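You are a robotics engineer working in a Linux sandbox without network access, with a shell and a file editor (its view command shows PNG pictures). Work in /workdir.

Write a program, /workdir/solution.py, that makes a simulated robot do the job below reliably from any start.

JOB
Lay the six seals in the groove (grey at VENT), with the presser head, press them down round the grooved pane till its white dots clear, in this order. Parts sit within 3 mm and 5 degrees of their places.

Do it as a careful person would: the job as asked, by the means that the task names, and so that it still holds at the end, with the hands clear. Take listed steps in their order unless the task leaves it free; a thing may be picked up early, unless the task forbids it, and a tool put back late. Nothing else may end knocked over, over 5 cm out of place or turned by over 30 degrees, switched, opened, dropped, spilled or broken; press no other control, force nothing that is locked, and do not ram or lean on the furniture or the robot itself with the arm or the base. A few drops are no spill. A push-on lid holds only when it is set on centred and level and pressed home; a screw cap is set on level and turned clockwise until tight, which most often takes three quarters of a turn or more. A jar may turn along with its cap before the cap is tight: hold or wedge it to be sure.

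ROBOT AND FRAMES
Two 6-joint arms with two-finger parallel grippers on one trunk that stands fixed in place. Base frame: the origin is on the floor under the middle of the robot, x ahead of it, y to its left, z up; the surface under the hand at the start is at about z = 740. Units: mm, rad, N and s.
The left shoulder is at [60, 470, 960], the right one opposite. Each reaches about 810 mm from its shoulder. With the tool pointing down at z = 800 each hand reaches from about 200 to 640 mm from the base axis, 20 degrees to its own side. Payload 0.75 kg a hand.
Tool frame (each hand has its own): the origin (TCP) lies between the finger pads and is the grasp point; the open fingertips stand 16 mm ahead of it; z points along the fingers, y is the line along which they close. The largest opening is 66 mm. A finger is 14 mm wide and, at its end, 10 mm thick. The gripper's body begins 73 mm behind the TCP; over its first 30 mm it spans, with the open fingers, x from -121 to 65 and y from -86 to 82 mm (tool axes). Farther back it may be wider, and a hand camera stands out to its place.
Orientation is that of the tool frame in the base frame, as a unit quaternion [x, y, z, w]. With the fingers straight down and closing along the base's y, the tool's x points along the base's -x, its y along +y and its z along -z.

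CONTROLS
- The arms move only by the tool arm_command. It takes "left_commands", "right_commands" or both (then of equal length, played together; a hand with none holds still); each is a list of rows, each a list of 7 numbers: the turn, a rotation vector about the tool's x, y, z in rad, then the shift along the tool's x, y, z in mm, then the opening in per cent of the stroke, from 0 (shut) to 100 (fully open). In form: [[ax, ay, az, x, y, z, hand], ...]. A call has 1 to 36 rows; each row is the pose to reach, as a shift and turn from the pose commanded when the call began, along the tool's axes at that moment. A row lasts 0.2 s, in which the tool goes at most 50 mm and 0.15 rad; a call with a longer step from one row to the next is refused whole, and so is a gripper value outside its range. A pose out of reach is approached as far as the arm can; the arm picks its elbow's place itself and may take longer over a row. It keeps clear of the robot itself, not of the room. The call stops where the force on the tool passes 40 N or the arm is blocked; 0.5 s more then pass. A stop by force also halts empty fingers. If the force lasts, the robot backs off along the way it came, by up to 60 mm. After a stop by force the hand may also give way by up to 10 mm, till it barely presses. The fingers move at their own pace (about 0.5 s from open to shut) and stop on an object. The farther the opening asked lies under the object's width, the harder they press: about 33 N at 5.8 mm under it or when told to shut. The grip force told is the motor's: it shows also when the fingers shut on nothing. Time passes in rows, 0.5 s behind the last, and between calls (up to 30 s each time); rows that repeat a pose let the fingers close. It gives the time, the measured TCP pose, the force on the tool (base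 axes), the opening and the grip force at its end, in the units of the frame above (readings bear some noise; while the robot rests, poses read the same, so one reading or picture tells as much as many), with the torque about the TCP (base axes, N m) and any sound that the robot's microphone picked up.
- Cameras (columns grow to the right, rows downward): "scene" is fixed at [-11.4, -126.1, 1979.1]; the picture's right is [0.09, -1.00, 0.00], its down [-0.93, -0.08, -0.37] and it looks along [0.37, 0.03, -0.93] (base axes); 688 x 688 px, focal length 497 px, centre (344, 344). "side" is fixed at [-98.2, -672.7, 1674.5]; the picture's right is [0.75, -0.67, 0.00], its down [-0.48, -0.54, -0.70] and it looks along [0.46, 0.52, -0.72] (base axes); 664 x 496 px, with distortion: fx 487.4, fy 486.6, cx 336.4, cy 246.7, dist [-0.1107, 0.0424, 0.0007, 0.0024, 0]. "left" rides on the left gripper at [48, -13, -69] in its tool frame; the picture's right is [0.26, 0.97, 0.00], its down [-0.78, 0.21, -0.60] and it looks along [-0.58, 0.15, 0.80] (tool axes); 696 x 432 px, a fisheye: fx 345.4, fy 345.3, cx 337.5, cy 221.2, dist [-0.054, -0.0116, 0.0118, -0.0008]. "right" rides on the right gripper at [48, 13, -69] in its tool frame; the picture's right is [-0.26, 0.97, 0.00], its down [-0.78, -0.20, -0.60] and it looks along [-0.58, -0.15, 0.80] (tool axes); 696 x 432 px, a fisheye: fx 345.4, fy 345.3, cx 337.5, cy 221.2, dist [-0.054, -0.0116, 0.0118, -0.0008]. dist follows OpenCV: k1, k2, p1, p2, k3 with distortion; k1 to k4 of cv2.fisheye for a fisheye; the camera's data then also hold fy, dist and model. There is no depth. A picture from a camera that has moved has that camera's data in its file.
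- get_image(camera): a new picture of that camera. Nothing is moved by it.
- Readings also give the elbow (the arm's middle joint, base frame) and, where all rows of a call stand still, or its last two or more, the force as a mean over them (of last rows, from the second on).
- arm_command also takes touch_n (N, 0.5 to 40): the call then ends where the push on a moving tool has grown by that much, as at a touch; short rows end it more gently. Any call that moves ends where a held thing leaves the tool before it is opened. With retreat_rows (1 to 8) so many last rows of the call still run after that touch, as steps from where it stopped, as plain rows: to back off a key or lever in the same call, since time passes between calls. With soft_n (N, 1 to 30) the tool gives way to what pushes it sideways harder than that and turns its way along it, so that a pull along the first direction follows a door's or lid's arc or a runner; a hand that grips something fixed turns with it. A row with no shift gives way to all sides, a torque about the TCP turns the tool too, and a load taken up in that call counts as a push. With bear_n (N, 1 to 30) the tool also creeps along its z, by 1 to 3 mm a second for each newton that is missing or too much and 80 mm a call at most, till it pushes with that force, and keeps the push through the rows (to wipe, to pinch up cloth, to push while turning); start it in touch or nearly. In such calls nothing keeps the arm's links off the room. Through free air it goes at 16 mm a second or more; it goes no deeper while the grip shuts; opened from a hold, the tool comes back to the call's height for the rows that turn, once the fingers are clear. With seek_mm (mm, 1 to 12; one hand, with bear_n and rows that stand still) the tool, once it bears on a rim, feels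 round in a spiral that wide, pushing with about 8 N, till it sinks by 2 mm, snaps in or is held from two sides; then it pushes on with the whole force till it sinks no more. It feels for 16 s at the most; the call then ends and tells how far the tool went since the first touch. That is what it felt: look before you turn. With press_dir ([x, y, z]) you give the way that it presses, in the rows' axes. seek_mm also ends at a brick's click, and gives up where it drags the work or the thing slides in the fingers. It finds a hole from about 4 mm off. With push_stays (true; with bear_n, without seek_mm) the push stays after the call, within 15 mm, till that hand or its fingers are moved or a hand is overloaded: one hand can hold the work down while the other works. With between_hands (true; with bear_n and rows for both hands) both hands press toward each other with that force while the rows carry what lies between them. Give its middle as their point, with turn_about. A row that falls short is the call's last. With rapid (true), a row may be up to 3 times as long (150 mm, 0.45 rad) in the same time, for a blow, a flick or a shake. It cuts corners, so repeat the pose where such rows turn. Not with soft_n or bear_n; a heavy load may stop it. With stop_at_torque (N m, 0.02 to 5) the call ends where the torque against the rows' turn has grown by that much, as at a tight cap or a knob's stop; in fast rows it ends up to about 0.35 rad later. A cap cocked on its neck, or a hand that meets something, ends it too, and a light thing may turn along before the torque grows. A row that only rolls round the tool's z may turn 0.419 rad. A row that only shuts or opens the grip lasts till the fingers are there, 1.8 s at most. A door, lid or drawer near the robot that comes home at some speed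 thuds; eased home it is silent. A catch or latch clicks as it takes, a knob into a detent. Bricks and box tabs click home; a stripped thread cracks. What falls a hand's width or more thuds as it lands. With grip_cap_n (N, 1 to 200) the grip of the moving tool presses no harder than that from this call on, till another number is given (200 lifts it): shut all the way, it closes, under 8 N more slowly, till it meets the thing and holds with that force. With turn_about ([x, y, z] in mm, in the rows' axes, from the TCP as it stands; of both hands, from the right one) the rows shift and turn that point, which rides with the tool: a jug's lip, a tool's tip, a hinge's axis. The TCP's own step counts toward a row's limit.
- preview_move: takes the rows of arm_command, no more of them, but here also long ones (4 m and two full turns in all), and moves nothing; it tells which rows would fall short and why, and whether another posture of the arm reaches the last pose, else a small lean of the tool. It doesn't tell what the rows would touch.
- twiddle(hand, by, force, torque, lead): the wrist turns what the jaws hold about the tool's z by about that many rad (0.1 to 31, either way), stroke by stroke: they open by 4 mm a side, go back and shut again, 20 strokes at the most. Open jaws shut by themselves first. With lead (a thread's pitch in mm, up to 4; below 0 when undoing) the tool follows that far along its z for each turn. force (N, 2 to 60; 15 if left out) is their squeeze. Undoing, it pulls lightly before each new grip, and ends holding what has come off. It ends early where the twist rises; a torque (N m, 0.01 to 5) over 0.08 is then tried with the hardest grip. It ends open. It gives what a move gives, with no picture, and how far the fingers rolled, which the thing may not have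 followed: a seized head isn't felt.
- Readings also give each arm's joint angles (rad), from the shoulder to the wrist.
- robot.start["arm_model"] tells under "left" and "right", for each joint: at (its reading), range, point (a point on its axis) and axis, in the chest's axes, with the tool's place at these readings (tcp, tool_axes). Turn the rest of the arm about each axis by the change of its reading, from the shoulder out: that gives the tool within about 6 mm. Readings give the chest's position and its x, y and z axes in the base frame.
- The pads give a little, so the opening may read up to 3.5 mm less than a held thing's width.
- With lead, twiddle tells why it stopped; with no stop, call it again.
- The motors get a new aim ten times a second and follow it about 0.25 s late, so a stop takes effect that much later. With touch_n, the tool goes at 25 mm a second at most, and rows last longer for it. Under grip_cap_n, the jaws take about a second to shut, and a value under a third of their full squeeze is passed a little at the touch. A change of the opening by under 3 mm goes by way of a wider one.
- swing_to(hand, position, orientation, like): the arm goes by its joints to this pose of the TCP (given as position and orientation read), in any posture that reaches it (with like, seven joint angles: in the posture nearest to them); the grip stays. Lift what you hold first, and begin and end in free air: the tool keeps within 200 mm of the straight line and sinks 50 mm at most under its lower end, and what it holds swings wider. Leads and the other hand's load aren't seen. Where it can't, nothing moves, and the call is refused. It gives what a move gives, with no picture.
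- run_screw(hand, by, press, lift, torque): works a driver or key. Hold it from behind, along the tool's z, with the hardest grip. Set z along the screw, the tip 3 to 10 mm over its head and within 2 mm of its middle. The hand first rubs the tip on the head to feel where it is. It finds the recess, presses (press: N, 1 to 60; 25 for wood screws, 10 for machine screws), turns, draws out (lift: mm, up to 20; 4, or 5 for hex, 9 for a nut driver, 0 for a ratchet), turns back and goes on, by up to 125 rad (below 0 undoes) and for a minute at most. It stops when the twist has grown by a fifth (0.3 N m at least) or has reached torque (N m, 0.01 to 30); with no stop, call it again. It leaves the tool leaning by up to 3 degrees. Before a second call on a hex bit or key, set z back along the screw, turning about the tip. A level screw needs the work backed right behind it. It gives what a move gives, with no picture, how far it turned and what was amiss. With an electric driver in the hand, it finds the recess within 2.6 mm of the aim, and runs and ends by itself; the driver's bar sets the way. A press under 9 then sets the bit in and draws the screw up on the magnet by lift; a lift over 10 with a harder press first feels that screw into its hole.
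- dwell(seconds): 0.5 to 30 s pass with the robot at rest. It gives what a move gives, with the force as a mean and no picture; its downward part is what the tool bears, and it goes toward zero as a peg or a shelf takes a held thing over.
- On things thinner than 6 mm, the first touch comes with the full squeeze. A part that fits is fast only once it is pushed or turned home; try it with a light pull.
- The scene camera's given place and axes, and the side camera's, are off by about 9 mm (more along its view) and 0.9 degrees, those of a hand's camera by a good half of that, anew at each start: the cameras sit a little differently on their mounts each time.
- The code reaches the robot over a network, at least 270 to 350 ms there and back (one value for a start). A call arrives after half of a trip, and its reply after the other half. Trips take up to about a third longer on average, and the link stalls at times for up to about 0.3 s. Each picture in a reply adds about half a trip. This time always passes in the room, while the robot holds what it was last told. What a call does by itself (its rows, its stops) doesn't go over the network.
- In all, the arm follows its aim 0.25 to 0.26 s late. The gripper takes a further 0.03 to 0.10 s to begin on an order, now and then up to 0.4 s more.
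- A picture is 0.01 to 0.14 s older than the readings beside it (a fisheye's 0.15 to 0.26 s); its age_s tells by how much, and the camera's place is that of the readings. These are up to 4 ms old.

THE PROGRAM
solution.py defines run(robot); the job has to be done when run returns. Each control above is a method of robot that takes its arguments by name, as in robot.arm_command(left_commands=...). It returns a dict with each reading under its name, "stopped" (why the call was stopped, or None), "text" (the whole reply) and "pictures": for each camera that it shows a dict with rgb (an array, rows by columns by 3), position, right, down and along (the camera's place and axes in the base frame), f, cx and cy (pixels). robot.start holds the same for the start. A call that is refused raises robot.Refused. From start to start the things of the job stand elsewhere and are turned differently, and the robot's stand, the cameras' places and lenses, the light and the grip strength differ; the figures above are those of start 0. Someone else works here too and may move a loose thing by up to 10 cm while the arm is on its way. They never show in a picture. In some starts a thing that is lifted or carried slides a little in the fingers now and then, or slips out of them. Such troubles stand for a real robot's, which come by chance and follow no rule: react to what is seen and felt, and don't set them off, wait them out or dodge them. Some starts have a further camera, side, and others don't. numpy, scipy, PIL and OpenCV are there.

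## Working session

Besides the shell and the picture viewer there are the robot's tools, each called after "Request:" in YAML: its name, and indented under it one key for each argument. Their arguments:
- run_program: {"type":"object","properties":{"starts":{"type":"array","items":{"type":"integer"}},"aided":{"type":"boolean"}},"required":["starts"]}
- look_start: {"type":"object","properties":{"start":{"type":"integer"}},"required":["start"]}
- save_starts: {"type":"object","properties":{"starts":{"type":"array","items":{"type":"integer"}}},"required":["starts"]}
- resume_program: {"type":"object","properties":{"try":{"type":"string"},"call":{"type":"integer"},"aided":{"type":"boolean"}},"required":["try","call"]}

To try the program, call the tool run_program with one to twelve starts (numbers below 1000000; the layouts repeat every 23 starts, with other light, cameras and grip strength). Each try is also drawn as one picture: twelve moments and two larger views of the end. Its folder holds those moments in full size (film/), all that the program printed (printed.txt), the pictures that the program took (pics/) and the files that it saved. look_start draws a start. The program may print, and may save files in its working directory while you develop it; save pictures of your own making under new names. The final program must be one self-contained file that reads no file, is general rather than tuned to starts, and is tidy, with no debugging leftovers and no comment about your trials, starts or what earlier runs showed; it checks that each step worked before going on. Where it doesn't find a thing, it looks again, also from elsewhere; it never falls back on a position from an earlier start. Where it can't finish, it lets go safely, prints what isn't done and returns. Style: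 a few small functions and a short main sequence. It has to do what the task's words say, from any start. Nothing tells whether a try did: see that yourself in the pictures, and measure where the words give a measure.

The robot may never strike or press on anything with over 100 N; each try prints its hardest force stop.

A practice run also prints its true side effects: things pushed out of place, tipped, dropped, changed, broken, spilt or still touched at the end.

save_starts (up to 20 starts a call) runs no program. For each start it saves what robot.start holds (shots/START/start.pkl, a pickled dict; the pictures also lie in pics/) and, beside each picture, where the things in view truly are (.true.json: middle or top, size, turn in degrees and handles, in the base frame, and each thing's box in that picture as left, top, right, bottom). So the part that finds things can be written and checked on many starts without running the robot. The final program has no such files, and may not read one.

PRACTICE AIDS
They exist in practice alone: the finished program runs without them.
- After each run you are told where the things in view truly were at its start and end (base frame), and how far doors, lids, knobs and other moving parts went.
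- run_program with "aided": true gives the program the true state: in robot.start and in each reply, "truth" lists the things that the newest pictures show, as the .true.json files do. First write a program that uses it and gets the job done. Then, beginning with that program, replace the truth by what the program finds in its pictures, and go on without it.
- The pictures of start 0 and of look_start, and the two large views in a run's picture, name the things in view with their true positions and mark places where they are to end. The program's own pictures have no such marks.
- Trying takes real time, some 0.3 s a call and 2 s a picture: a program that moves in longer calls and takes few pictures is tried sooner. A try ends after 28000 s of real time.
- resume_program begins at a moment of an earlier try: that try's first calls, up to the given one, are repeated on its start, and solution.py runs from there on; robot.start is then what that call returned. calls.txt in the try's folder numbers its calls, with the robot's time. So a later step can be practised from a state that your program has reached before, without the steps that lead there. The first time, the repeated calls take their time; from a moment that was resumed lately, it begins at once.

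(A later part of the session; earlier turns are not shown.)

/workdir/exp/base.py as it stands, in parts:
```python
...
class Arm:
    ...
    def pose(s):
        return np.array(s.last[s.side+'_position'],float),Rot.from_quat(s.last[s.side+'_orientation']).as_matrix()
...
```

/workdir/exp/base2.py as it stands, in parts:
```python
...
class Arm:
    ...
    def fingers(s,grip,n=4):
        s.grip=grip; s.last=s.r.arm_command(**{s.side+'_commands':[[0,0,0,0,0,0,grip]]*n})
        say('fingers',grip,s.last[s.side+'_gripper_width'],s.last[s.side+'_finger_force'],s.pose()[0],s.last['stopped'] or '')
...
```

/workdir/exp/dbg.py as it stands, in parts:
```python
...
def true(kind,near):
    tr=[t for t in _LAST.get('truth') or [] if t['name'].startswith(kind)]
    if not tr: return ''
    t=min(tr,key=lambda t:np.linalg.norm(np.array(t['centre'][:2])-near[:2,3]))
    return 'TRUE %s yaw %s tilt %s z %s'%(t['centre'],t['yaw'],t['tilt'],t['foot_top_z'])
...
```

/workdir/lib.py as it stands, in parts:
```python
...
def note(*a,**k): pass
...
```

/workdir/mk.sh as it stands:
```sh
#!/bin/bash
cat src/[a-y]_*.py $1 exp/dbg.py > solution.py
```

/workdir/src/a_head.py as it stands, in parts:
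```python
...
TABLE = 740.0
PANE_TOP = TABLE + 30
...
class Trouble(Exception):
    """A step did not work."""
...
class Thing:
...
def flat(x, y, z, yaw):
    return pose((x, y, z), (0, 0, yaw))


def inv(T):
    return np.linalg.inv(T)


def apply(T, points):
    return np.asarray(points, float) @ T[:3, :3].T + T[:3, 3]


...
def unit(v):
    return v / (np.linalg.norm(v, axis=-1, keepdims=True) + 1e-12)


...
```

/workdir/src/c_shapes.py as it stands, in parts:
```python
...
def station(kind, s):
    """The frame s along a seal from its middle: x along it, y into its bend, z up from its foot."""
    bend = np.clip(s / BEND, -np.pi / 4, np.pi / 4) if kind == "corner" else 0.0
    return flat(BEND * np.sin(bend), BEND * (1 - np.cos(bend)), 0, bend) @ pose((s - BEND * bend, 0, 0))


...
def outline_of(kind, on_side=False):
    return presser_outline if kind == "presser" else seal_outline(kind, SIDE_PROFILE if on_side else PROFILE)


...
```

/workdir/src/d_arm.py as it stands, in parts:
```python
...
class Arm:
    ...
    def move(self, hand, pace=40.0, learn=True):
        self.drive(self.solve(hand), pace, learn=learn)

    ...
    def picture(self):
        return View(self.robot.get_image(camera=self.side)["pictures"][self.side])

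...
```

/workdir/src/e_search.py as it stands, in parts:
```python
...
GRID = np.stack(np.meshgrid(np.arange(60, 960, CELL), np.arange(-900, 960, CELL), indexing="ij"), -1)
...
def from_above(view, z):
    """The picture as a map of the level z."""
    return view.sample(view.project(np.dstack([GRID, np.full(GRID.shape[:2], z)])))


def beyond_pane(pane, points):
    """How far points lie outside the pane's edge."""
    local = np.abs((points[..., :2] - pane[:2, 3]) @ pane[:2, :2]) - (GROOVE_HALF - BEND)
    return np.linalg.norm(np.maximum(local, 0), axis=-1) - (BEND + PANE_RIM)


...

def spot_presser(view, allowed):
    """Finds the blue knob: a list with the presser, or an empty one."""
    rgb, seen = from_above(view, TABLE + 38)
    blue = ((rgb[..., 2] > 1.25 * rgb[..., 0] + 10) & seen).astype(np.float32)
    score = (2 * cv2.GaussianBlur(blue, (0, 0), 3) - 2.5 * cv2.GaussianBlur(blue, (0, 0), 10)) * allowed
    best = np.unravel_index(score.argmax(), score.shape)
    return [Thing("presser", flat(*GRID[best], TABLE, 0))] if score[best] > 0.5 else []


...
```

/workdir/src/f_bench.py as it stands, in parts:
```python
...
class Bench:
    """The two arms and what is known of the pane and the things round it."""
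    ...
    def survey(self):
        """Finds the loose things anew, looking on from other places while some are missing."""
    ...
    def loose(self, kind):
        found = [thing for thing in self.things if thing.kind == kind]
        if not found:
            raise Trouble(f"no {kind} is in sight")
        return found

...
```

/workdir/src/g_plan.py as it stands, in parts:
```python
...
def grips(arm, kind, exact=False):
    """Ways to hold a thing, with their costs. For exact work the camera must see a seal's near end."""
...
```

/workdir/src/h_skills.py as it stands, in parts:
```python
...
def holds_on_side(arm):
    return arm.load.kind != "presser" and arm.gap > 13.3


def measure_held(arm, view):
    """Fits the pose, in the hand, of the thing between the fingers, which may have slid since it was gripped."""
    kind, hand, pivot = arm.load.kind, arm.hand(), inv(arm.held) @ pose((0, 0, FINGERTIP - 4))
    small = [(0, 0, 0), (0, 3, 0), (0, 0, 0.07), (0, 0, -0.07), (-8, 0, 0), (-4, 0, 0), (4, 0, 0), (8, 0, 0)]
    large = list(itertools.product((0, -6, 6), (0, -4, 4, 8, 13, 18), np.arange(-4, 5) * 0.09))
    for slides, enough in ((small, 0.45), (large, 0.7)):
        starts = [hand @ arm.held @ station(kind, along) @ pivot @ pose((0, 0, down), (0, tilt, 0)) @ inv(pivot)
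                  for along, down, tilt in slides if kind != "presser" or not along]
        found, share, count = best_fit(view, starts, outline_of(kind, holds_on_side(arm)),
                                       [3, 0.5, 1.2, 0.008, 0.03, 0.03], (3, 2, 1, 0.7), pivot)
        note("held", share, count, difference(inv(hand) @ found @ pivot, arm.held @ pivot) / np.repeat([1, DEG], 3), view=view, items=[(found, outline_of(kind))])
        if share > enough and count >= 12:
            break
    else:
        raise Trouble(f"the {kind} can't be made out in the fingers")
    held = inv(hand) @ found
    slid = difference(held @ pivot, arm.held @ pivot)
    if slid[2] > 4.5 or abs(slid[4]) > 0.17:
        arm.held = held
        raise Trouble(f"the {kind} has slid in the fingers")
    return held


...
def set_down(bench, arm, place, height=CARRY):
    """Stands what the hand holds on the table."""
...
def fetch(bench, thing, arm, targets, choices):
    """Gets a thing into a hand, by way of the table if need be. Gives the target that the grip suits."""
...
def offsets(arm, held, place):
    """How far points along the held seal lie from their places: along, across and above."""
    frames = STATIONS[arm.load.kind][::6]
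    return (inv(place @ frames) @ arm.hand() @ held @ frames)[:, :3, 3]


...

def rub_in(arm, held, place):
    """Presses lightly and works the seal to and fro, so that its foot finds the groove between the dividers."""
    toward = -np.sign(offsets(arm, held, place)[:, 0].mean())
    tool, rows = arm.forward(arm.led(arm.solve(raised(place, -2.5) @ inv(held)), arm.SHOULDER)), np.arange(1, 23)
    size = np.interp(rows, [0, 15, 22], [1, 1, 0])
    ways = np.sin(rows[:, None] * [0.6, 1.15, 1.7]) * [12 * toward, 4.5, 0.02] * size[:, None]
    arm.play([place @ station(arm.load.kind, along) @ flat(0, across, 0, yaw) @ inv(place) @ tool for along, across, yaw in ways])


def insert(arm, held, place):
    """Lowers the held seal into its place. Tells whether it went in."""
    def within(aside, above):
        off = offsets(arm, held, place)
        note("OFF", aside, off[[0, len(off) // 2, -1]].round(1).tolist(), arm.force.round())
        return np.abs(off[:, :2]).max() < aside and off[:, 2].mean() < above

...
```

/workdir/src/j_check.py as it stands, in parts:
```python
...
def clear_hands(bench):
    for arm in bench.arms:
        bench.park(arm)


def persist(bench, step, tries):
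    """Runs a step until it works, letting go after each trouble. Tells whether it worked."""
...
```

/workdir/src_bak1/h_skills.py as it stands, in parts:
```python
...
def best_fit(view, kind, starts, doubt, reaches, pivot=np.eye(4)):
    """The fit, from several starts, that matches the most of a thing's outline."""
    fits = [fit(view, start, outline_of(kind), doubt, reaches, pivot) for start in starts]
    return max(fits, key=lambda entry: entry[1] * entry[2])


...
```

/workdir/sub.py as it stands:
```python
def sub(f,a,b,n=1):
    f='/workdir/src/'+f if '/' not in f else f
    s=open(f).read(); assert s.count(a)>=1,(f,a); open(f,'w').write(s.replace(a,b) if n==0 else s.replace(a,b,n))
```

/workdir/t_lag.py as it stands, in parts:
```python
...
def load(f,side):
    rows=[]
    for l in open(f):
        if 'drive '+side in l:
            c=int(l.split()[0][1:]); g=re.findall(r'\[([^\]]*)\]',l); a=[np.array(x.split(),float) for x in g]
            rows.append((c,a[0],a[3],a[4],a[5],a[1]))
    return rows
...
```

View /workdir/v/a.png

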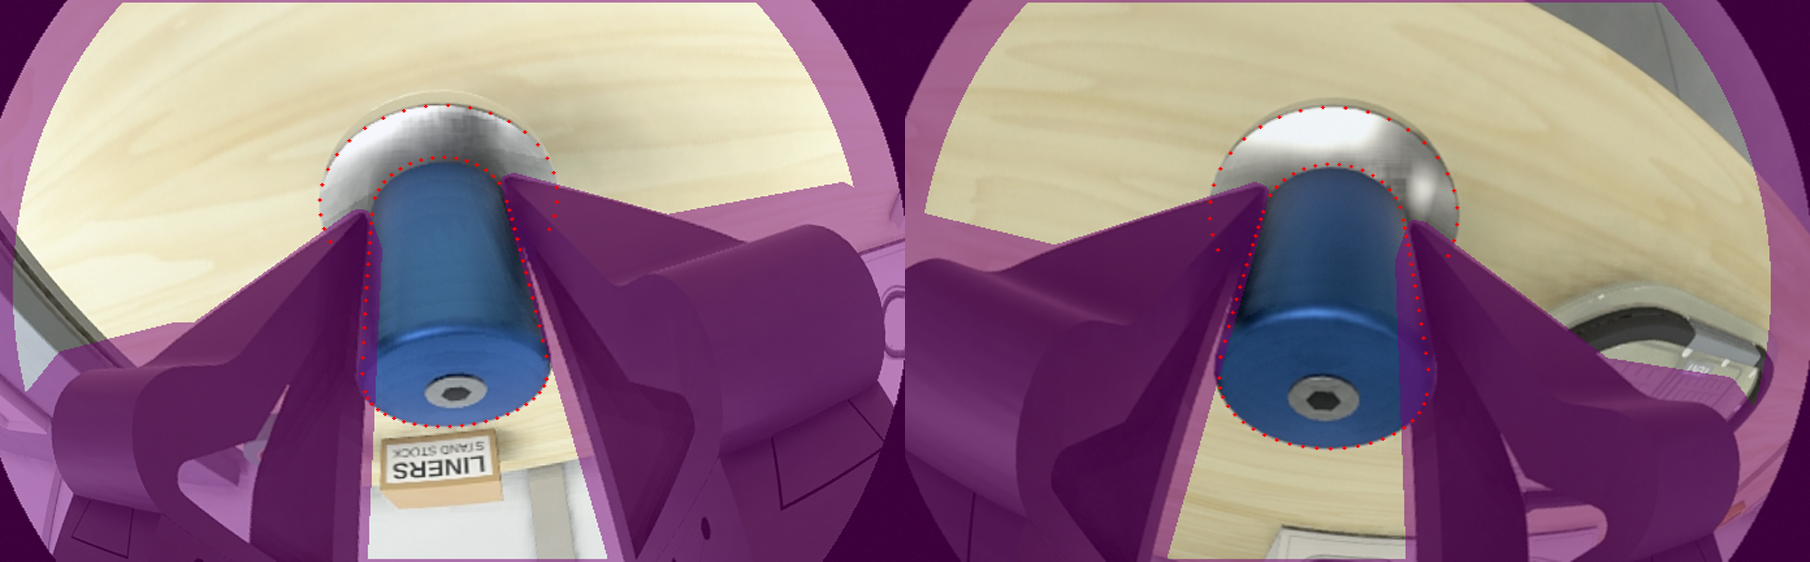

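```bash
cd /workdir && grep -c "=== PRESS" runs/030*/out.txt; grep -E "SEATED" runs/030_start{46,50}/out.txt | awk '$6>1.2' | cut -c1-200; python - <<'EOF'
from sub import sub
sub('h_skills.py','''    small = [(0, 0, 0), (0, 3, 0), (0, 0, 0.07), (0, 0, -0.07), (-8, 0, 0), (-4, 0, 0), (4, 0, 0), (8, 0, 0)]
    large = list(itertools.product((0, -6, 6), (0, -4, 4, 8, 13, 18), np.arange(-4, 5) * 0.09))
    for slides, enough in ((small, 0.45), (large, 0.7)):
        starts = [hand @ arm.held @ station(kind, along) @ pivot @ pose((0, 0, down), (0, tilt, 0)) @ inv(pivot)
                  for along, down, tilt in slides if kind != "presser" or not along]
        found, share, count = best_fit(view, starts, outline_of(kind, holds_on_side(arm)),
''','''    small = [(0, 0, 0), (0, 3, 0), (0, 0, 0.07), (0, 0, -0.07), (-8, 0, 0), (-4, 0, 0), (4, 0, 0), (8, 0, 0)]
    large = list(itertools.product((0, -6, 6), (0, -4, 4, 8, 13, 18), np.arange(-4, 5) * 0.09))

    def start(along, down, tilt):
        shift = pose(along * unit(pivot[:3, 0] * [1, 1, 0])) if kind == "presser" else station(kind, along)
        return hand @ arm.held @ shift @ pivot @ pose((0, 0, down), (0, tilt, 0)) @ inv(pivot)

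    for slides, enough in ((small, 0.45), (large, 0.7)):
        found, share, count = best_fit(view, itertools.starmap(start, slides), outline_of(kind, holds_on_side(arm)),
''')
sub('h_skills.py','[12 * toward, 4.5, 0.02]','[10 * toward, 4, 0.02]')
sub('h_skills.py','''    rub_in(arm, held, place)
    return within(2.2, 2)
''','''    try:
        rub_in(arm, held, place)
    except Trouble:
        return False
    return within(2.2, 2)
''')
EOF
sed -n '/^def insert/,/^def press/p' src/h_skills.py
```

```text
runs/030_start38/out.txt:1
runs/030_start41/out.txt:1
runs/030_start45/out.txt:1
runs/030_start46/out.txt:2
runs/030_start47/out.txt:1
runs/030_start48/out.txt:2
runs/030_start49/out.txt:1
runs/030_start50/out.txt:1
runs/030_start46/out.txt:#180 t372 [v69] SEATED 3 2.35 [2.35 0.84 0.69] TRUE [390.0, 148.0, 775.0] yaw 134.0 tilt 4 z [765.0, 786.0]
runs/030_start46/out.txt:#182 t375 [v71] SEATED 3 2.65 [2.65 1.63 1.85] TRUE [390.0, 148.0, 775.0] yaw 134.0 tilt 4 z [765.0, 786.0]
runs/030_start46/out.txt:#184 t379 [v73] SEATED 3 2.32 [2.32 0.71 0.79] TRUE [390.0, 148.0, 775.0] yaw 134.0 tilt 4 z [765.0, 786.0]
runs/030_start50/out.txt:#268 t588 [v80] SEATED 5 2.85 [1.74 2.28 2.85] TRUE [324.0, 293.0, 776.0] yaw -88.0 tilt 6 z [766.0, 787.0]
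runs/030_start50/out.txt:#272 t600 [v82] SEATED 5 2.49 [2.49 1.69 0.95] TRUE [324.0, 293.0, 776.0] yaw -88.0 tilt 6 z [766.0, 787.0]
runs/030_start50/out.txt:#275 t610 [v84] SEATED 5 2.61 [1.87 2.19 2.61] TRUE [324.0, 293.0, 776.0] yaw -88.0 tilt 6 z [766.0, 787.0]
def insert(arm, held, place):
    """Lowers the held seal into its place. Tells whether it went in."""
    def within(aside, above):
        off = offsets(arm, held, place)
        note("OFF", aside, off[[0, len(off) // 2, -1]].round(1).tolist(), arm.force.round())
        return np.abs(off[:, :2]).max() < aside and off[:, 2].mean() < above

    arm.move(raised(place, 24) @ inv(held), 10)
    for height in (19, 8):
        steer(arm, held, raised(place, height))
    arm.nudge(raised(place, -1), held, learn=False)
    if within(1.1, 0.6):
        return True
    try:
        rub_in(arm, held, place)
    except Trouble:
        return False
    return within(2.2, 2)


def lay(bench, arm, target):
    """Measures seal and groove from just inside the groove, where both are in plain sight, and lays the seal."""
    slot = inv(bench.pane) @ target
    beside = flat(*-28 * np.sign(slot[:3, 1] @ slot[:3, 3]) * slot[:2, 1], 0, 0) @ slot
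    bench.travel(arm, raised(bench.pane @ beside, TABLE + CARRY - target[2, 3]) @ inv(arm.held))
    held, pane = sight(bench, arm, bench.pane)
    for attempt in range(3):
        if attempt:
            arm.move(raised(arm.hand(), 26), 8, learn=False)
        arm.move(raised(pane @ beside, 24) @ inv(held), 10)
        held, pane = sight(bench, arm, pane)
        if insert(arm, held, pane @ slot):
            break
    arm.load.pose = target
    release(arm)


# ---------------------------------------------------------------- pressing

def press(bench, arm, point):
```

```bash
cd /workdir && python - <<'EOF'
from sub import sub
sub('h_skills.py','''    try:
        rub_in(arm, held, place)
    except Trouble:
        return False
''','''    rub_in(arm, held, place)
''')
sub('h_skills.py','''        if insert(arm, held, pane @ slot):
            break
''','''        try:
            if insert(arm, held, pane @ slot):
                break
        except Trouble:
            if attempt == 2:
                raise
''')
EOF
for r in 48 50 46 38; do echo == $r; grep -E "OFF|SLOT|PLAN .* left .*766|SEATED" runs/030_start$r/out.txt | sed '/SLOT 5/,$!b' | awk '!/SEATED/ || n++<12' | cut -c1-135 | head -48; done
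```

```text
== 48
#32 t81  === SLOT 0
#35 t96  PLAN corner left 0.31 [-3.  0. 22.] lean 12.00 36.00 [527. 380. 766.]
#53 t127  OFF 1.10 [[-0.5, -1.4, 1.8], [-1.3, -0.7, 1.8], [-1.4, 0.4, 1.5]] [ 2. -0.  9.]
#54 t132  OFF 2.20 [[-1.5, 0.3, -2.6], [-1.5, 0.2, -2.5], [-1.3, 0.0, -2.1]] [ 5. -2. 11.]
#59 t142 [v19] SEATED 0 0.38 [0.38 0.18 0.01] TRUE [507.0, 373.0, 774.0] yaw -45.0 tilt 0 z [766.0, 781.0]
#59 t142  === SLOT 1
#61 t149  PLAN corner left 0.31 [-3.  0. 22.] lean 12.00 36.00 [524. 131. 766.]
#82 t183  OFF 1.10 [[2.1, -1.9, 2.3], [0.2, -2.7, 2.4], [-1.8, -2.0, 1.9]] [-10.   7.   7.]
#83 t188  OFF 2.20 [[1.1, -1.4, -1.0], [0.3, -0.7, -1.3], [0.1, 0.4, -1.2]] [-7.  5.  6.]
#88 t199 [v29] SEATED 1 0.18 [0.18 0.01 0.1 ] TRUE [507.0, 147.0, 774.0] yaw -135.0 tilt 0 z [766.0, 781.0]
#88 t199  === SLOT 2
#90 t203  PLAN corner left 0.31 [-3.  0. 22.] lean 12.00 36.00 [388. 382. 766.]
#110 t233  OFF 1.10 [[-1.7, 1.1, 2.4], [-0.6, 1.7, 2.1], [0.7, 1.4, 1.6]] [ 1.  2. 11.]
#111 t239  OFF 2.20 [[-0.9, 0.7, -4.1], [-0.6, 0.2, -3.6], [-0.6, -0.4, -3.4]] [ 8. -0. 10.]
#117 t254 [v38] SEATED 2 0.37 [0.37 0.13 0.09] TRUE [391.0, 374.0, 774.0] yaw 45.0 tilt 0 z [766.0, 781.0]
#117 t254  === SLOT 3
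#145 t316  PLAN corner left 0.31 [-3.  0. 22.] lean 12.00 36.00 [385. 133. 766.]
#165 t348  OFF 1.10 [[0.8, 1.4, 1.8], [1.6, 0.4, 2.2], [1.4, -0.9, 2.5]] [-3.  3.  7.]
#166 t354  OFF 2.20 [[1.8, 0.2, -2.2], [2.0, 0.0, -2.3], [1.8, -0.2, -2.4]] [ 3. -4. 10.]
#171 t364 [v51] SEATED 3 0.08 [0.05 0.04 0.08] TRUE [391.0, 147.0, 774.0] yaw 135.0 tilt 0 z [766.0, 781.0]
#171 t364  === SLOT 4
#173 t369  PLAN straight left 0.61 [11. -0. 22.] lean 12.00 36.00 [546. 255. 766.]
#192 t398  OFF 1.10 [[-0.2, -1.0, 1.5], [-0.2, -1.2, 1.4], [-0.2, -1.3, 1.3]] [ 5. -0.  6.]
#193 t404  OFF 2.20 [[1.0, -0.7, -2.2], [1.0, -0.5, -2.0], [1.0, -0.3, -1.9]] [-4.  1.  6.]
#198 t414 [v60] SEATED 4 0.77 [0.77 0.61 0.58] TRUE [539.0, 261.0, 774.0] yaw 90.0 tilt 0 z [766.0, 781.0]
#198 t414  === SLOT 5
#200 t420  PLAN vent left 0.30 [-12.   0.  22.] lean 0.00 36.00 [366. 258. 766.]
#219 t451  OFF 1.10 [[0.0, 1.1, 1.8], [0.0, 1.3, 1.9], [0.0, 1.5, 2.0]] [-2.  1. 10.]
#220 t456  OFF 2.20 [[-0.9, 0.8, -0.5], [-0.9, 0.9, -0.9], [-0.9, 1.0, -1.2]] [ 1.  0. 17.]
#225 t466 [v69] SEATED 5 0.20 [0.16 0.16 0.2 ] TRUE [359.0, 261.0, 774.0] yaw -90.0 tilt 0 z [766.0, 781.0]
#228 t476 [v71] SEATED 0 0.56 [0.56 0.35 0.2 ] TRUE [507.0, 373.0, 774.0] yaw -45.0 tilt 0 z [766.0, 781.0]
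#230 t481 [v73] SEATED 1 0.20 [0.2  0.11 0.02] TRUE [507.0, 147.0, 774.0] yaw -135.0 tilt 0 z [766.0, 781.0]
#233 t490 [v75] SEATED 2 0.33 [0.33 0.05 0.2 ] TRUE [391.0, 374.0, 774.0] yaw 45.0 tilt 0 z [766.0, 781.0]
#236 t501 [v77] SEATED 3 0.22 [0.05 0.1  0.22] TRUE [391.0, 147.0, 774.0] yaw 135.0 tilt 0 z [766.0, 781.0]
#239 t509 [v79] SEATED 4 0.69 [0.69 0.66 0.58] TRUE [539.0, 261.0, 774.0] yaw 90.0 tilt 0 z [766.0, 781.0]
#242 t518 [v81] SEATED 5 0.22 [0.22 0.16 0.16] TRUE [359.0, 261.0, 774.0] yaw -90.0 tilt 0 z [766.0, 781.0]
== 50
#34 t89  === SLOT 0
#36 t101  PLAN corner left 0.00 [-0.  0. 22.] lean 0.00 36.00 [480. 420. 766.]
#51 t125  OFF 1.10 [[-0.4, -1.0, 1.0], [-1.2, -0.9, 1.1], [-1.6, -0.3, 1.1]] [0. 0. 7.]
#52 t130  OFF 2.20 [[-0.7, -0.1, -0.8], [-1.0, -0.4, -0.9], [-1.3, -0.4, -1.0]] [0. 0. 8.]
#57 t140 [v19] SEATED 0 0.41 [0.41 0.31 0.18] TRUE [472.0, 408.0, 774.0] yaw -46.0 tilt 0 z [766.0, 781.0]
#57 t140  === SLOT 1
#60 t149  PLAN corner left 0.00 [-0.  0. 22.] lean 0.00 36.00 [481. 171. 766.]
#79 t179  OFF 1.10 [[0.0, 0.2, 0.4], [0.2, 0.2, 0.5], [0.3, 0.0, 0.8]] [-1.  1.  5.]
#84 t190 [v28] SEATED 1 0.25 [0.06 0.13 0.25] TRUE [472.0, 183.0, 774.0] yaw -135.0 tilt 0 z [766.0, 781.0]
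#84 t190  === SLOT 2
#86 t194  PLAN corner left 0.00 [-0.  0. 22.] lean 0.00 36.00 [341. 419. 766.]
#103 t221  OFF 1.10 [[-0.8, 0.5, 0.9], [-0.3, 0.9, 0.8], [0.4, 0.7, 0.6]] [-1.  2. 14.]
#104 t227  OFF 2.20 [[1.3, 1.7, -3.7], [2.2, 0.3, -3.1], [1.8, -1.3, -2.6]] [-1. -1. 15.]
#110 t242 [v37] SEATED 2 0.11 [0.1  0.06 0.11] TRUE [356.0, 409.0, 774.0] yaw 44.0 tilt 0 z [766.0, 781.0]
#110 t242  === SLOT 3
#112 t246  PLAN corner left 1.36 [23.  4. 22.] lean -12.00 36.00 [342. 170. 766.]
#126 t284  === SLOT 3
#129 t295  PLAN corner left 1.28 [-1. -0. 22.] lean -12.00 36.00 [342. 170. 766.]
#137 t314  === SLOT 3
#157 t360  PLAN corner left 0.00 [-0.  0. 22.] lean 0.00 36.00 [342. 170. 766.]
#173 t386  OFF 1.10 [[-0.6, -0.3, 0.2], [-0.6, 0.3, 0.2], [-0.2, 0.8, 0.3]] [ 2. -2.  5.]
#178 t396 [v54] SEATED 3 0.17 [0.17 0.08 0.05] TRUE [355.0, 183.0, 774.0] yaw 134.0 tilt 0 z [766.0, 781.0]
#178 t396  === SLOT 4
#203 t459  PLAN straight left 0.03 [-4.  0. 22.] lean 0.00 36.00 [501. 295. 766.]
#219 t485  OFF 1.10 [[-0.6, -1.0, 1.2], [-0.6, -1.0, 1.1], [-0.6, -1.1, 1.0]] [1. 0. 8.]
#220 t490  OFF 2.20 [[0.5, -1.1, -0.9], [0.5, -0.9, -0.7], [0.5, -0.7, -0.5]] [-4.  1. 11.]
#225 t500 [v67] SEATED 4 0.66 [0.66 0.57 0.48] TRUE [504.0, 296.0, 774.0] yaw -90.0 tilt 0 z [766.0, 781.0]
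#225 t500  === SLOT 5
#227 t506  PLAN vent left 0.03 [-4.  0. 22.] lean 0.00 36.00 [321. 295. 766.]
#245 t538  OFF 1.10 [[1.1, 1.2, 6.5], [1.1, 1.3, 6.6], [1.1, 1.4, 6.7]] [-2.  3. 25.]
#246 t543  OFF 2.20 [[2.2, 0.4, -0.7], [2.2, 0.8, -0.6], [2.2, 1.2, -0.6]] [ 0. -2. 19.]
#254 t556  OFF 1.10 [[-0.3, 0.7, 1.7], [-0.3, 0.9, 1.8], [-0.3, 1.1, 1.9]] [-0.  1. 12.]
#255 t561  OFF 2.20 [[2.6, 2.8, 1.0], [2.6, 2.9, 1.5], [2.6, 3.0, 2.1]] [-1.  2. 11.]
#262 t573  OFF 1.10 [[-0.2, -0.1, 2.1], [-0.2, 0.0, 1.9], [-0.2, 0.1, 1.8]] [-2.  0. 18.]
#263 t578  OFF 2.20 [[2.9, 2.6, 1.2], [2.9, 2.8, 1.7], [2.9, 3.1, 2.2]] [-3.  3. 15.]
#268 t588 [v80] SEATED 5 2.85 [1.74 2.28 2.85] TRUE [324.0, 293.0, 776.0] yaw -88.0 tilt 6 z [766.0, 787.0]
#272 t600 [v82] SEATED 5 2.49 [2.49 1.69 0.95] TRUE [324.0, 293.0, 776.0] yaw -88.0 tilt 6 z [766.0, 787.0]
#275 t610 [v84] SEATED 5 2.61 [1.87 2.19 2.61] TRUE [324.0, 293.0, 776.0] yaw -88.0 tilt 6 z [766.0, 787.0]
#277 t615  PLAN vent left 0.03 [-4.  0. 22.] lean 0.00 36.00 [321. 296. 766.]
#295 t652  OFF 1.10 [[1.2, 0.6, 6.4], [1.2, 0.6, 6.2], [1.2, 0.7, 5.9]] [-5.  2. 25.]
#325 t723  === SLOT 5
#327 t725  PLAN vent left 0.03 [-4.  0. 22.] lean 0.00 36.00 [321. 295. 766.]
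#348 t762  OFF 1.10 [[0.1, 0.7, 1.1], [0.1, 0.7, 1.2], [0.1, 0.8, 1.2]] [-0. -1. 12.]
#349 t768  OFF 2.20 [[0.4, -0.2, -2.6], [0.4, -0.2, -3.1], [0.4, -0.2, -3.5]] [-0. -1. 10.]
#354 t777 [v108] SEATED 5 0.15 [0.15 0.12 0.11] TRUE [324.0, 295.0, 774.0] yaw 90.0 tilt 0 z [766.0, 781.0]
#357 t787 [v110] SEATED 0 0.31 [0.31 0.24 0.24] TRUE [472.0, 408.0, 774.0] yaw -46.0 tilt 0 z [766.0, 781.0]
#359 t792 [v112] SEATED 1 0.22 [0.01 0.05 0.22] TRUE [472.0, 183.0, 774.0] yaw -135.0 tilt 0 z [766.0, 781.0]
#362 t802 [v114] SEATED 2 0.31 [0.31 0.24 0.25] TRUE [356.0, 409.0, 774.0] yaw 44.0 tilt 0 z [766.0, 781.0]
== 46
#33 t84  === SLOT 0
#36 t102  PLAN corner left 1.14 [17.  2. 22.] lean 12.00 36.00 [522. 375. 766.]
#54 t134  OFF 1.10 [[-0.1, 0.2, -0.3], [-0.1, 0.1, -0.2], [-0.0, -0.0, -0.1]] [ 2. -0.  4.]
#59 t144 [v33] SEATED 0 0.40 [0.23 0.4  0.27] TRUE [507.0, 373.0, 774.0] yaw -45.0 tilt 0 z [766.0, 781.0]
#59 t144  === SLOT 1
#61 t148  PLAN corner left 1.16 [17.  2. 22.] lean 12.00 36.00 [518. 126. 766.]
#69 t166  === SLOT 1
#72 t177  PLAN corner left 1.93 [-30.   7.  22.] lean 12.00 36.00 [518. 126. 766.]
#93 t208  OFF 1.10 [[0.2, -0.3, 0.8], [0.0, -0.3, 0.6], [-0.2, -0.2, 0.3]] [ 4. -5.  7.]
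#94 t214  OFF 2.20 [[0.7, -0.8, -2.1], [0.4, -0.1, -1.9], [0.5, 0.6, -1.9]] [ 7. -9.  9.]
#99 t223 [v44] SEATED 1 0.32 [0.32 0.19 0.21] TRUE [507.0, 147.0, 774.0] yaw -134.0 tilt 0 z [766.0, 781.0]
#99 t223  === SLOT 2
#101 t228  PLAN corner left 2.98 [34.  9. 22.] lean 0.00 26.00 [383. 377. 766.]
#118 t257  OFF 1.10 [[0.7, -0.2, 0.2], [0.4, -0.6, 0.3], [-0.2, -0.7, 0.2]] [ 2. -1.  5.]
#124 t271 [v54] SEATED 2 0.25 [0.05 0.21 0.25] TRUE [391.0, 373.0, 774.0] yaw 45.0 tilt 0 z [766.0, 781.0]
#124 t271  === SLOT 3
#144 t310  PLAN corner left 1.14 [17.  2. 22.] lean 12.00 36.00 [379. 128. 766.]
#164 t342  OFF 1.10 [[0.9, 0.7, 1.3], [1.1, -0.1, 1.6], [0.7, -0.8, 1.5]] [-1.  0.  8.]
#165 t347  OFF 2.20 [[2.3, 0.4, -3.0], [2.7, 0.3, -3.0], [2.7, -0.0, -2.9]] [ 3. -4. 10.]
#174 t360  OFF 1.10 [[-0.6, -0.2, 0.2], [-0.7, 0.1, -0.2], [-0.4, 0.5, -0.5]] [-7.  8.  6.]
#180 t372 [v69] SEATED 3 2.35 [2.35 0.84 0.69] TRUE [390.0, 148.0, 775.0] yaw 134.0 tilt 4 z [765.0, 786.0]
#182 t375 [v71] SEATED 3 2.65 [2.65 1.63 1.85] TRUE [390.0, 148.0, 775.0] yaw 134.0 tilt 4 z [765.0, 786.0]
#184 t379 [v73] SEATED 3 2.32 [2.32 0.71 0.79] TRUE [390.0, 148.0, 775.0] yaw 134.0 tilt 4 z [765.0, 786.0]
#186 t384  PLAN corner left 1.14 [17.  2. 22.] lean 12.00 36.00 [380. 127. 766.]
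#205 t410  OFF 1.10 [[2.0, 0.5, 4.9], [1.9, -0.9, 5.5], [0.6, -1.9, 5.6]] [-8.  7. 14.]
#206 t416  OFF 2.20 [[0.5, 0.6, -4.3], [0.9, 0.3, -4.5], [0.9, -0.2, -4.8]] [ 4. -6.  9.]
#212 t427 [v83] SEATED 3 0.36 [0.36 0.36 0.33] TRUE [391.0, 146.0, 774.0] yaw 136.0 tilt 0 z [766.0, 781.0]
#212 t427  === SLOT 4
#237 t489  PLAN straight left 0.83 [-20.   0.  22.] lean 0.00 36.00 [540. 251. 766.]
#256 t518  OFF 1.10 [[-0.1, -0.2, -0.8], [-0.1, -0.2, -0.8], [-0.1, -0.2, -0.7]] [-15.   7.   3.]
#261 t528 [v96] SEATED 4 0.54 [0.54 0.34 0.3 ] TRUE [539.0, 260.0, 774.0] yaw 90.0 tilt 0 z [766.0, 781.0]
#261 t528  === SLOT 5
#264 t536  PLAN vent left 0.83 [-20.   0.  22.] lean 0.00 36.00 [360. 253. 766.]
#281 t568  OFF 1.10 [[-0.6, -0.0, 1.0], [-0.6, -0.1, 0.6], [-0.6, -0.1, 0.2]] [0. 2. 7.]
#286 t577 [v105] SEATED 5 0.85 [0.73 0.79 0.85] TRUE [358.0, 260.0, 774.0] yaw 90.0 tilt 0 z [766.0, 781.0]
#289 t588 [v107] SEATED 0 0.33 [0.32 0.33 0.31] TRUE [507.0, 373.0, 774.0] yaw -45.0 tilt 0 z [766.0, 781.0]
#291 t593 [v109] SEATED 1 0.33 [0.09 0.19 0.33] TRUE [507.0, 148.0, 774.0] yaw -135.0 tilt 0 z [766.0, 782.0]
#294 t602 [v111] SEATED 2 0.39 [0.21 0.32 0.39] TRUE [391.0, 373.0, 774.0] yaw 45.0 tilt 0 z [766.0, 781.0]
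== 38
#31 t78  === SLOT 0
#34 t94  PLAN corner left 0.61 [ 9.  0. 22.] lean 12.00 36.00 [413. 421. 766.]
#51 t123  OFF 1.10 [[0.5, -0.3, -0.1], [0.1, -0.6, -0.0], [-0.3, -0.5, 0.0]] [-0. -1.  6.]
#56 t133 [v19] SEATED 0 0.31 [0.31 0.31 0.18] TRUE [401.0, 408.0, 774.0] yaw -46.0 tilt 0 z [766.0, 781.0]
#56 t133  === SLOT 1
#58 t140  PLAN corner left 0.61 [ 9.  0. 22.] lean 12.00 36.00 [412. 172. 766.]
#75 t168  OFF 1.10 [[-0.2, -0.3, -0.0], [-0.3, 0.1, -0.4], [-0.1, 0.5, -0.6]] [-2.  1.  4.]
#81 t180 [v28] SEATED 1 0.41 [0.41 0.12 0.  ] TRUE [401.0, 183.0, 774.0] yaw -134.0 tilt 0 z [766.0, 781.0]
#81 t180  === SLOT 2
#83 t184  PLAN corner left 2.12 [-31.   7.  22.] lean 0.00 36.00 [274. 421. 766.]
#100 t213  OFF 1.10 [[0.9, -0.5, 1.8], [0.5, -0.7, 2.2], [-0.1, -0.5, 2.4]] [-8.  3. 21.]
#112 t242  === SLOT 2
#115 t253  PLAN corner left 2.12 [-31.   7.  22.] lean 0.00 36.00 [274. 421. 766.]
#133 t281  OFF 1.10 [[-1.1, -0.3, 0.9], [-1.1, 0.3, 0.7], [-0.6, 0.8, 0.5]] [-2. -1. 12.]
#134 t287  OFF 2.20 [[-0.6, 0.2, -1.7], [-0.5, 0.4, -1.2], [-0.1, 0.3, -0.9]] [-0.  1. 16.]
#140 t302 [v45] SEATED 2 0.41 [0.16 0.38 0.41] TRUE [285.0, 409.0, 774.0] yaw 44.0 tilt 0 z [766.0, 781.0]
#140 t302  === SLOT 3
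#143 t314  PLAN corner left 3.29 [37. 11. 22.] lean 12.00 26.00 [273. 172. 766.]
#160 t341  OFF 1.10 [[0.6, 1.1, 0.1], [1.2, 0.4, 0.2], [1.2, -0.6, 0.6]] [ 2. -0.  5.]
#161 t346  OFF 2.20 [[0.5, -0.1, -1.6], [0.6, 0.0, -1.6], [0.6, 0.1, -1.7]] [-1.  2.  7.]
#166 t354 [v55] SEATED 3 0.33 [0.33 0.16 0.02] TRUE [285.0, 182.0, 774.0] yaw 136.0 tilt 0 z [766.0, 781.0]
#166 t354  === SLOT 4
#169 t361  PLAN straight left 0.56 [16. -0. 22.] lean 0.00 36.00 [433. 296. 766.]
#188 t389  OFF 1.10 [[-0.4, -0.5, 3.4], [-0.4, -0.5, 3.1], [-0.4, -0.5, 2.8]] [-1.  0. 16.]
#189 t394  OFF 2.20 [[-0.4, -1.1, 2.1], [-0.4, -0.8, 2.2], [-0.4, -0.5, 2.4]] [-8.  2. 16.]
#196 t405  OFF 1.10 [[-0.5, -1.6, 2.0], [-0.5, -1.3, 1.8], [-0.5, -0.9, 1.6]] [-0. -1.  9.]
#197 t410  OFF 2.20 [[0.3, -0.4, -3.8], [0.3, -0.2, -3.5], [0.3, -0.0, -3.2]] [ 0. -1.  3.]
#202 t420 [v66] SEATED 4 0.62 [0.07 0.28 0.62] TRUE [433.0, 295.0, 774.0] yaw -90.0 tilt 0 z [766.0, 781.0]
#202 t420  === SLOT 5
#205 t428  PLAN vent left 0.61 [15. -0. 22.] lean 12.00 36.00 [253. 297. 766.]
#212 t441  === SLOT 5
#214 t447  PLAN vent left 0.61 [15. -0. 22.] lean 12.00 36.00 [253. 297. 766.]
#230 t472  OFF 1.10 [[0.6, 1.1, 4.7], [0.6, 0.9, 4.8], [0.6, 0.7, 4.9]] [-5. -0. 27.]
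#241 t497  === SLOT 5
#243 t503  PLAN vent left 0.61 [15. -0. 22.] lean 12.00 36.00 [253. 297. 766.]
#258 t530  OFF 1.10 [[-0.3, 0.3, -0.7], [-0.3, 0.3, -0.8], [-0.3, 0.3, -0.9]] [ 0. -3.  6.]
#264 t545 [v85] SEATED 5 0.31 [0.31 0.31 0.29] TRUE [253.0, 296.0, 774.0] yaw 90.0 tilt 0 z [766.0, 781.0]
#267 t555 [v87] SEATED 0 0.53 [0.53 0.51 0.48] TRUE [401.0, 408.0, 774.0] yaw -45.0 tilt 0 z [766.0, 781.0]
#269 t560 [v89] SEATED 1 0.50 [0.5  0.34 0.24] TRUE [401.0, 182.0, 774.0] yaw -135.0 tilt 0 z [766.0, 781.0]
#272 t569 [v91] SEATED 2 0.33 [0.21 0.23 0.33] TRUE [285.0, 409.0, 774.0] yaw 44.0 tilt 0 z [766.0, 781.0]
#275 t579 [v93] SEATED 3 0.59 [0.18 0.33 0.59] TRUE [285.0, 182.0, 774.0] yaw 135.0 tilt 0 z [766.0, 781.0]
#278 t588 [v95] SEATED 4 0.50 [0.25 0.26 0.5 ] TRUE [433.0, 295.0, 774.0] yaw -90.0 tilt 0 z [766.0, 781.0]
#281 t597 [v97] SEATED 5 0.40 [0.35 0.3  0.4 ] TRUE [253.0, 296.0, 774.0] yaw 90.0 tilt 0 z [766.0, 781.0]
```

```bash
cd /workdir && python - <<'EOF'
from sub import sub
sub('h_skills.py','''    def within(aside, above):
        off = offsets(arm, held, place)
        note("OFF", aside, off[[0, len(off) // 2, -1]].round(1).tolist(), arm.force.round())
        return np.abs(off[:, :2]).max() < aside and off[:, 2].mean() < above
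''','''    def within(along, across, above):
        off = offsets(arm, held, place)
        note("OFF", across, off[[0, len(off) // 2, -1]].round(1).tolist(), arm.force.round())
        return (np.abs(off[:, :2]) < [along, across]).all() and off[:, 2].mean() < above
''')
sub('h_skills.py','within(1.1, 0.6)','within(1.1, 1.1, 0.6)')
sub('h_skills.py','within(2.2, 2)','within(3.5, 2.2, 1.5)')
EOF
for r in runs/021_start35 runs/021_start37 runs/023_start42; do echo $r; grep -E "measure presser|left the tool|changed by as much" $r/out.txt | sed 's/.*TRUE/TRUE/' | cut -c1-80 | uniq; done
cat > exp/e19.py <<'EOF'
_job = run
_prepare = prepare
def run(robot):
    if robot.start["left_position"][0] != robot.start["left_position"][0]: return
    bench = Bench(robot)
    _prepare(bench)
    def step(bench):
        bench.survey()
        presser = bench.loose("presser")[0]
        arm = bench.arms[1]
        set_down(bench, arm, fetch(bench, presser, arm, [presser.pose @ flat(-20, 0, 0, y) for y in (1.2, -1.2)], grips(arm, "presser")))
    persist(bench, step, 3)
    clear_hands(bench)
EOF
./mk.sh exp/e19.py
```

```text
runs/021_start35
TRUE [586.0, -131.0, 769.0] yaw -56.0 tilt 0 z [740.0, 798.0]
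#259 t651  STOP stopped in row 1 (right hand): the held thing left the tool; the
#259 t651  TROUBLE stopped in row 1 (right hand): the held thing left the tool; 
TRUE [590.0, -128.0, 769.0] yaw -52.0 tilt 0 z [740.0, 798.0]
TRUE [329.0, 11.0, 769.0] yaw -53.0 tilt 0 z [740.0, 798.0]
#310 t795  STOP stopped in row 7 (left hand): the held thing left the tool; the 
#310 t795  TROUBLE stopped in row 7 (left hand): the held thing left the tool; t
TRUE [329.0, 9.0, 769.0] yaw -53.0 tilt 0 z [740.0, 798.0]
TRUE [333.0, 7.0, 769.0] yaw -47.0 tilt 0 z [740.0, 798.0]
runs/021_start37
TRUE [473.0, -44.0, 769.0] yaw 119.0 tilt 0 z [740.0, 798.0]
TRUE [309.0, -4.0, 769.0] yaw 119.0 tilt 0 z [740.0, 798.0]
TRUE [311.0, -4.0, 769.0] yaw 117.0 tilt 0 z [740.0, 798.0]
#362 t807  STOP stopped in row 8 (right hand): the held thing left the tool; the
#362 t807  TROUBLE stopped in row 8 (right hand): the held thing left the tool; 
TRUE [429.0, 0.0, 769.0] yaw 118.0 tilt 0 z [740.0, 798.0]
runs/023_start42
#117 t306  STOP stopped in row 4 (left hand): the force on the tool changed by a
#117 t306  TROUBLE stopped in row 4 (left hand): the force on the tool changed b
#132 t353  STOP stopped in row 2 (left hand): the force on the tool changed by a
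#132 t353  TROUBLE stopped in row 2 (left hand): the force on the tool changed b
TRUE [430.0, -41.0, 769.0] yaw -74.0 tilt 0 z [740.0, 798.0]
#274 t699  STOP stopped in row 3 (left hand): the force on the tool changed by a
#274 t699  TROUBLE stopped in row 3 (left hand): the force on the tool changed b
TRUE [430.0, -41.0, 769.0] yaw -74.0 tilt 0 z [740.0, 798.0]
TRUE [296.0, 2.0, 769.0] yaw -74.0 tilt 0 z [740.0, 798.0]
TRUE [294.0, 3.0, 769.0] yaw -74.0 tilt 0 z [740.0, 798.0]
```

Request:
run_program:
  starts: [43]
  aided: true

```text
start 43: the program ran to its end; ended at 130 s after 52 calls; force stops 0; side effects: none; picture: runs/031_start43/film.png
truly, at the start (base frame, mm): corner seal middle [408.0, 77.0, 748.0], turned 148.0 degrees; corner seal middle [527.0, 635.0, 748.0], turned 110.0 degrees; corner seal middle [353.0, 534.0, 748.0], turned 174.0 degrees; corner seal middle [336.0, 7.0, 748.0], turned 144.0 degrees; straight seal middle [321.0, -79.0, 748.0], turned -22.0 degrees; vent seal middle [271.0, 632.0, 748.0], turned 16.0 degrees; presser head middle [457.0, -56.0, 769.0], turned -58.0 degrees; grooved pane middle [343.0, 295.0, 766.0], turned -90.0 degrees; seal leaflet middle [691.0, 295.0, 873.0], turned -90.0 degrees
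truly, at the end (base frame, mm): corner seal middle [408.0, 77.0, 748.0], turned 148.0 degrees; corner seal middle [527.0, 635.0, 748.0], turned 110.0 degrees; corner seal middle [353.0, 534.0, 748.0], turned 174.0 degrees; corner seal middle [336.0, 7.0, 748.0], turned 144.0 degrees; straight seal middle [321.0, -79.0, 748.0], turned -22.0 degrees; vent seal middle [271.0, 632.0, 748.0], turned 16.0 degrees; presser head middle [427.0, -46.0, 769.0], turned -128.0 degrees; grooved pane middle [343.0, 295.0, 766.0], turned -90.0 degrees
```

```bash
cd /workdir && python - <<'EOF'
from sub import sub
sub('e_search.py','''def spot_presser(view, allowed):
    """Finds the blue knob: a list with the presser, or an empty one."""
    rgb, seen = from_above(view, TABLE + 38)
    blue = ((rgb[..., 2] > 1.25 * rgb[..., 0] + 10) & seen).astype(np.float32)
    score = (2 * cv2.GaussianBlur(blue, (0, 0), 3) - 2.5 * cv2.GaussianBlur(blue, (0, 0), 10)) * allowed
    best = np.unravel_index(score.argmax(), score.shape)
    return [Thing("presser", flat(*GRID[best], TABLE, 0))] if score[best] > 0.5 else []
''','''def spot_presser(view, pane, allowed):
    """Finds the blue knob, on the table or on the pane: a list with the presser, or an empty one."""
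    for z, possible in ((TABLE, beyond_pane(pane, GRID) > 8), (PANE_TOP, beyond_pane(pane, GRID) < 8)):
        rgb, seen = from_above(view, z + 38)
        blue = ((rgb[..., 2] > 1.25 * rgb[..., 0] + 10) & seen).astype(np.float32)
        score = (2 * cv2.GaussianBlur(blue, (0, 0), 3) - 2.5 * cv2.GaussianBlur(blue, (0, 0), 10)) * allowed
        best = np.unravel_index(score.argmax(), score.shape)
        if score[best] > 0.5 and possible[best]:
            return [Thing("presser", flat(*GRID[best], z, 0))]
    return []
''')
sub('f_bench.py','spot_presser(view, allowed)','spot_presser(view, self.pane, allowed)')
EOF
cat > exp/e20.py <<'EOF'
_press = press
_DONE = []
def press(bench, arm, point):
    _DONE.append(1)
    k = int(bench.robot.start["left_position"][0] * 10) % 4
    if len(_DONE) == 2:
        offset = [(0, 0), (68, 20), (-60, -100), (88, -40)][k]
        target = apply(bench.pane, [*offset, 36])
        hand = arm.hand()
        arm.move(pose(target - (hand @ arm.held)[:3, 3]) @ hand, 20)
        arm.fingers(60)
        arm.load = None
        note("=== DROPPED", k, truth_of(arm, "presser", pose(target)))
        raise Trouble("dropped on purpose")
    _press(bench, arm, point)
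def truth_of(arm, kind, place):
    arm.picture()
    return true(kind, place)
EOF
./mk.sh exp/e20.py; python - <<'EOF'
import pickle,glob
for f in sorted(glob.glob('/workdir/shots/*/start.pkl')):
    s=pickle.load(open(f,'rb')); print(f.split('/')[-2], int(s['left_position'][0]*10)%4, end='; ')
EOF
```

```text
0 3; 1 1; 10 0; 11 1; 12 0; 13 1; 14 3; 15 2; 16 1; 17 1; 18 3; 19 0; 2 3; 20 0; 21 1; 22 1; 3 1; 4 3; 5 1; 6 0; 7 3; 8 3; 9 2; 
```

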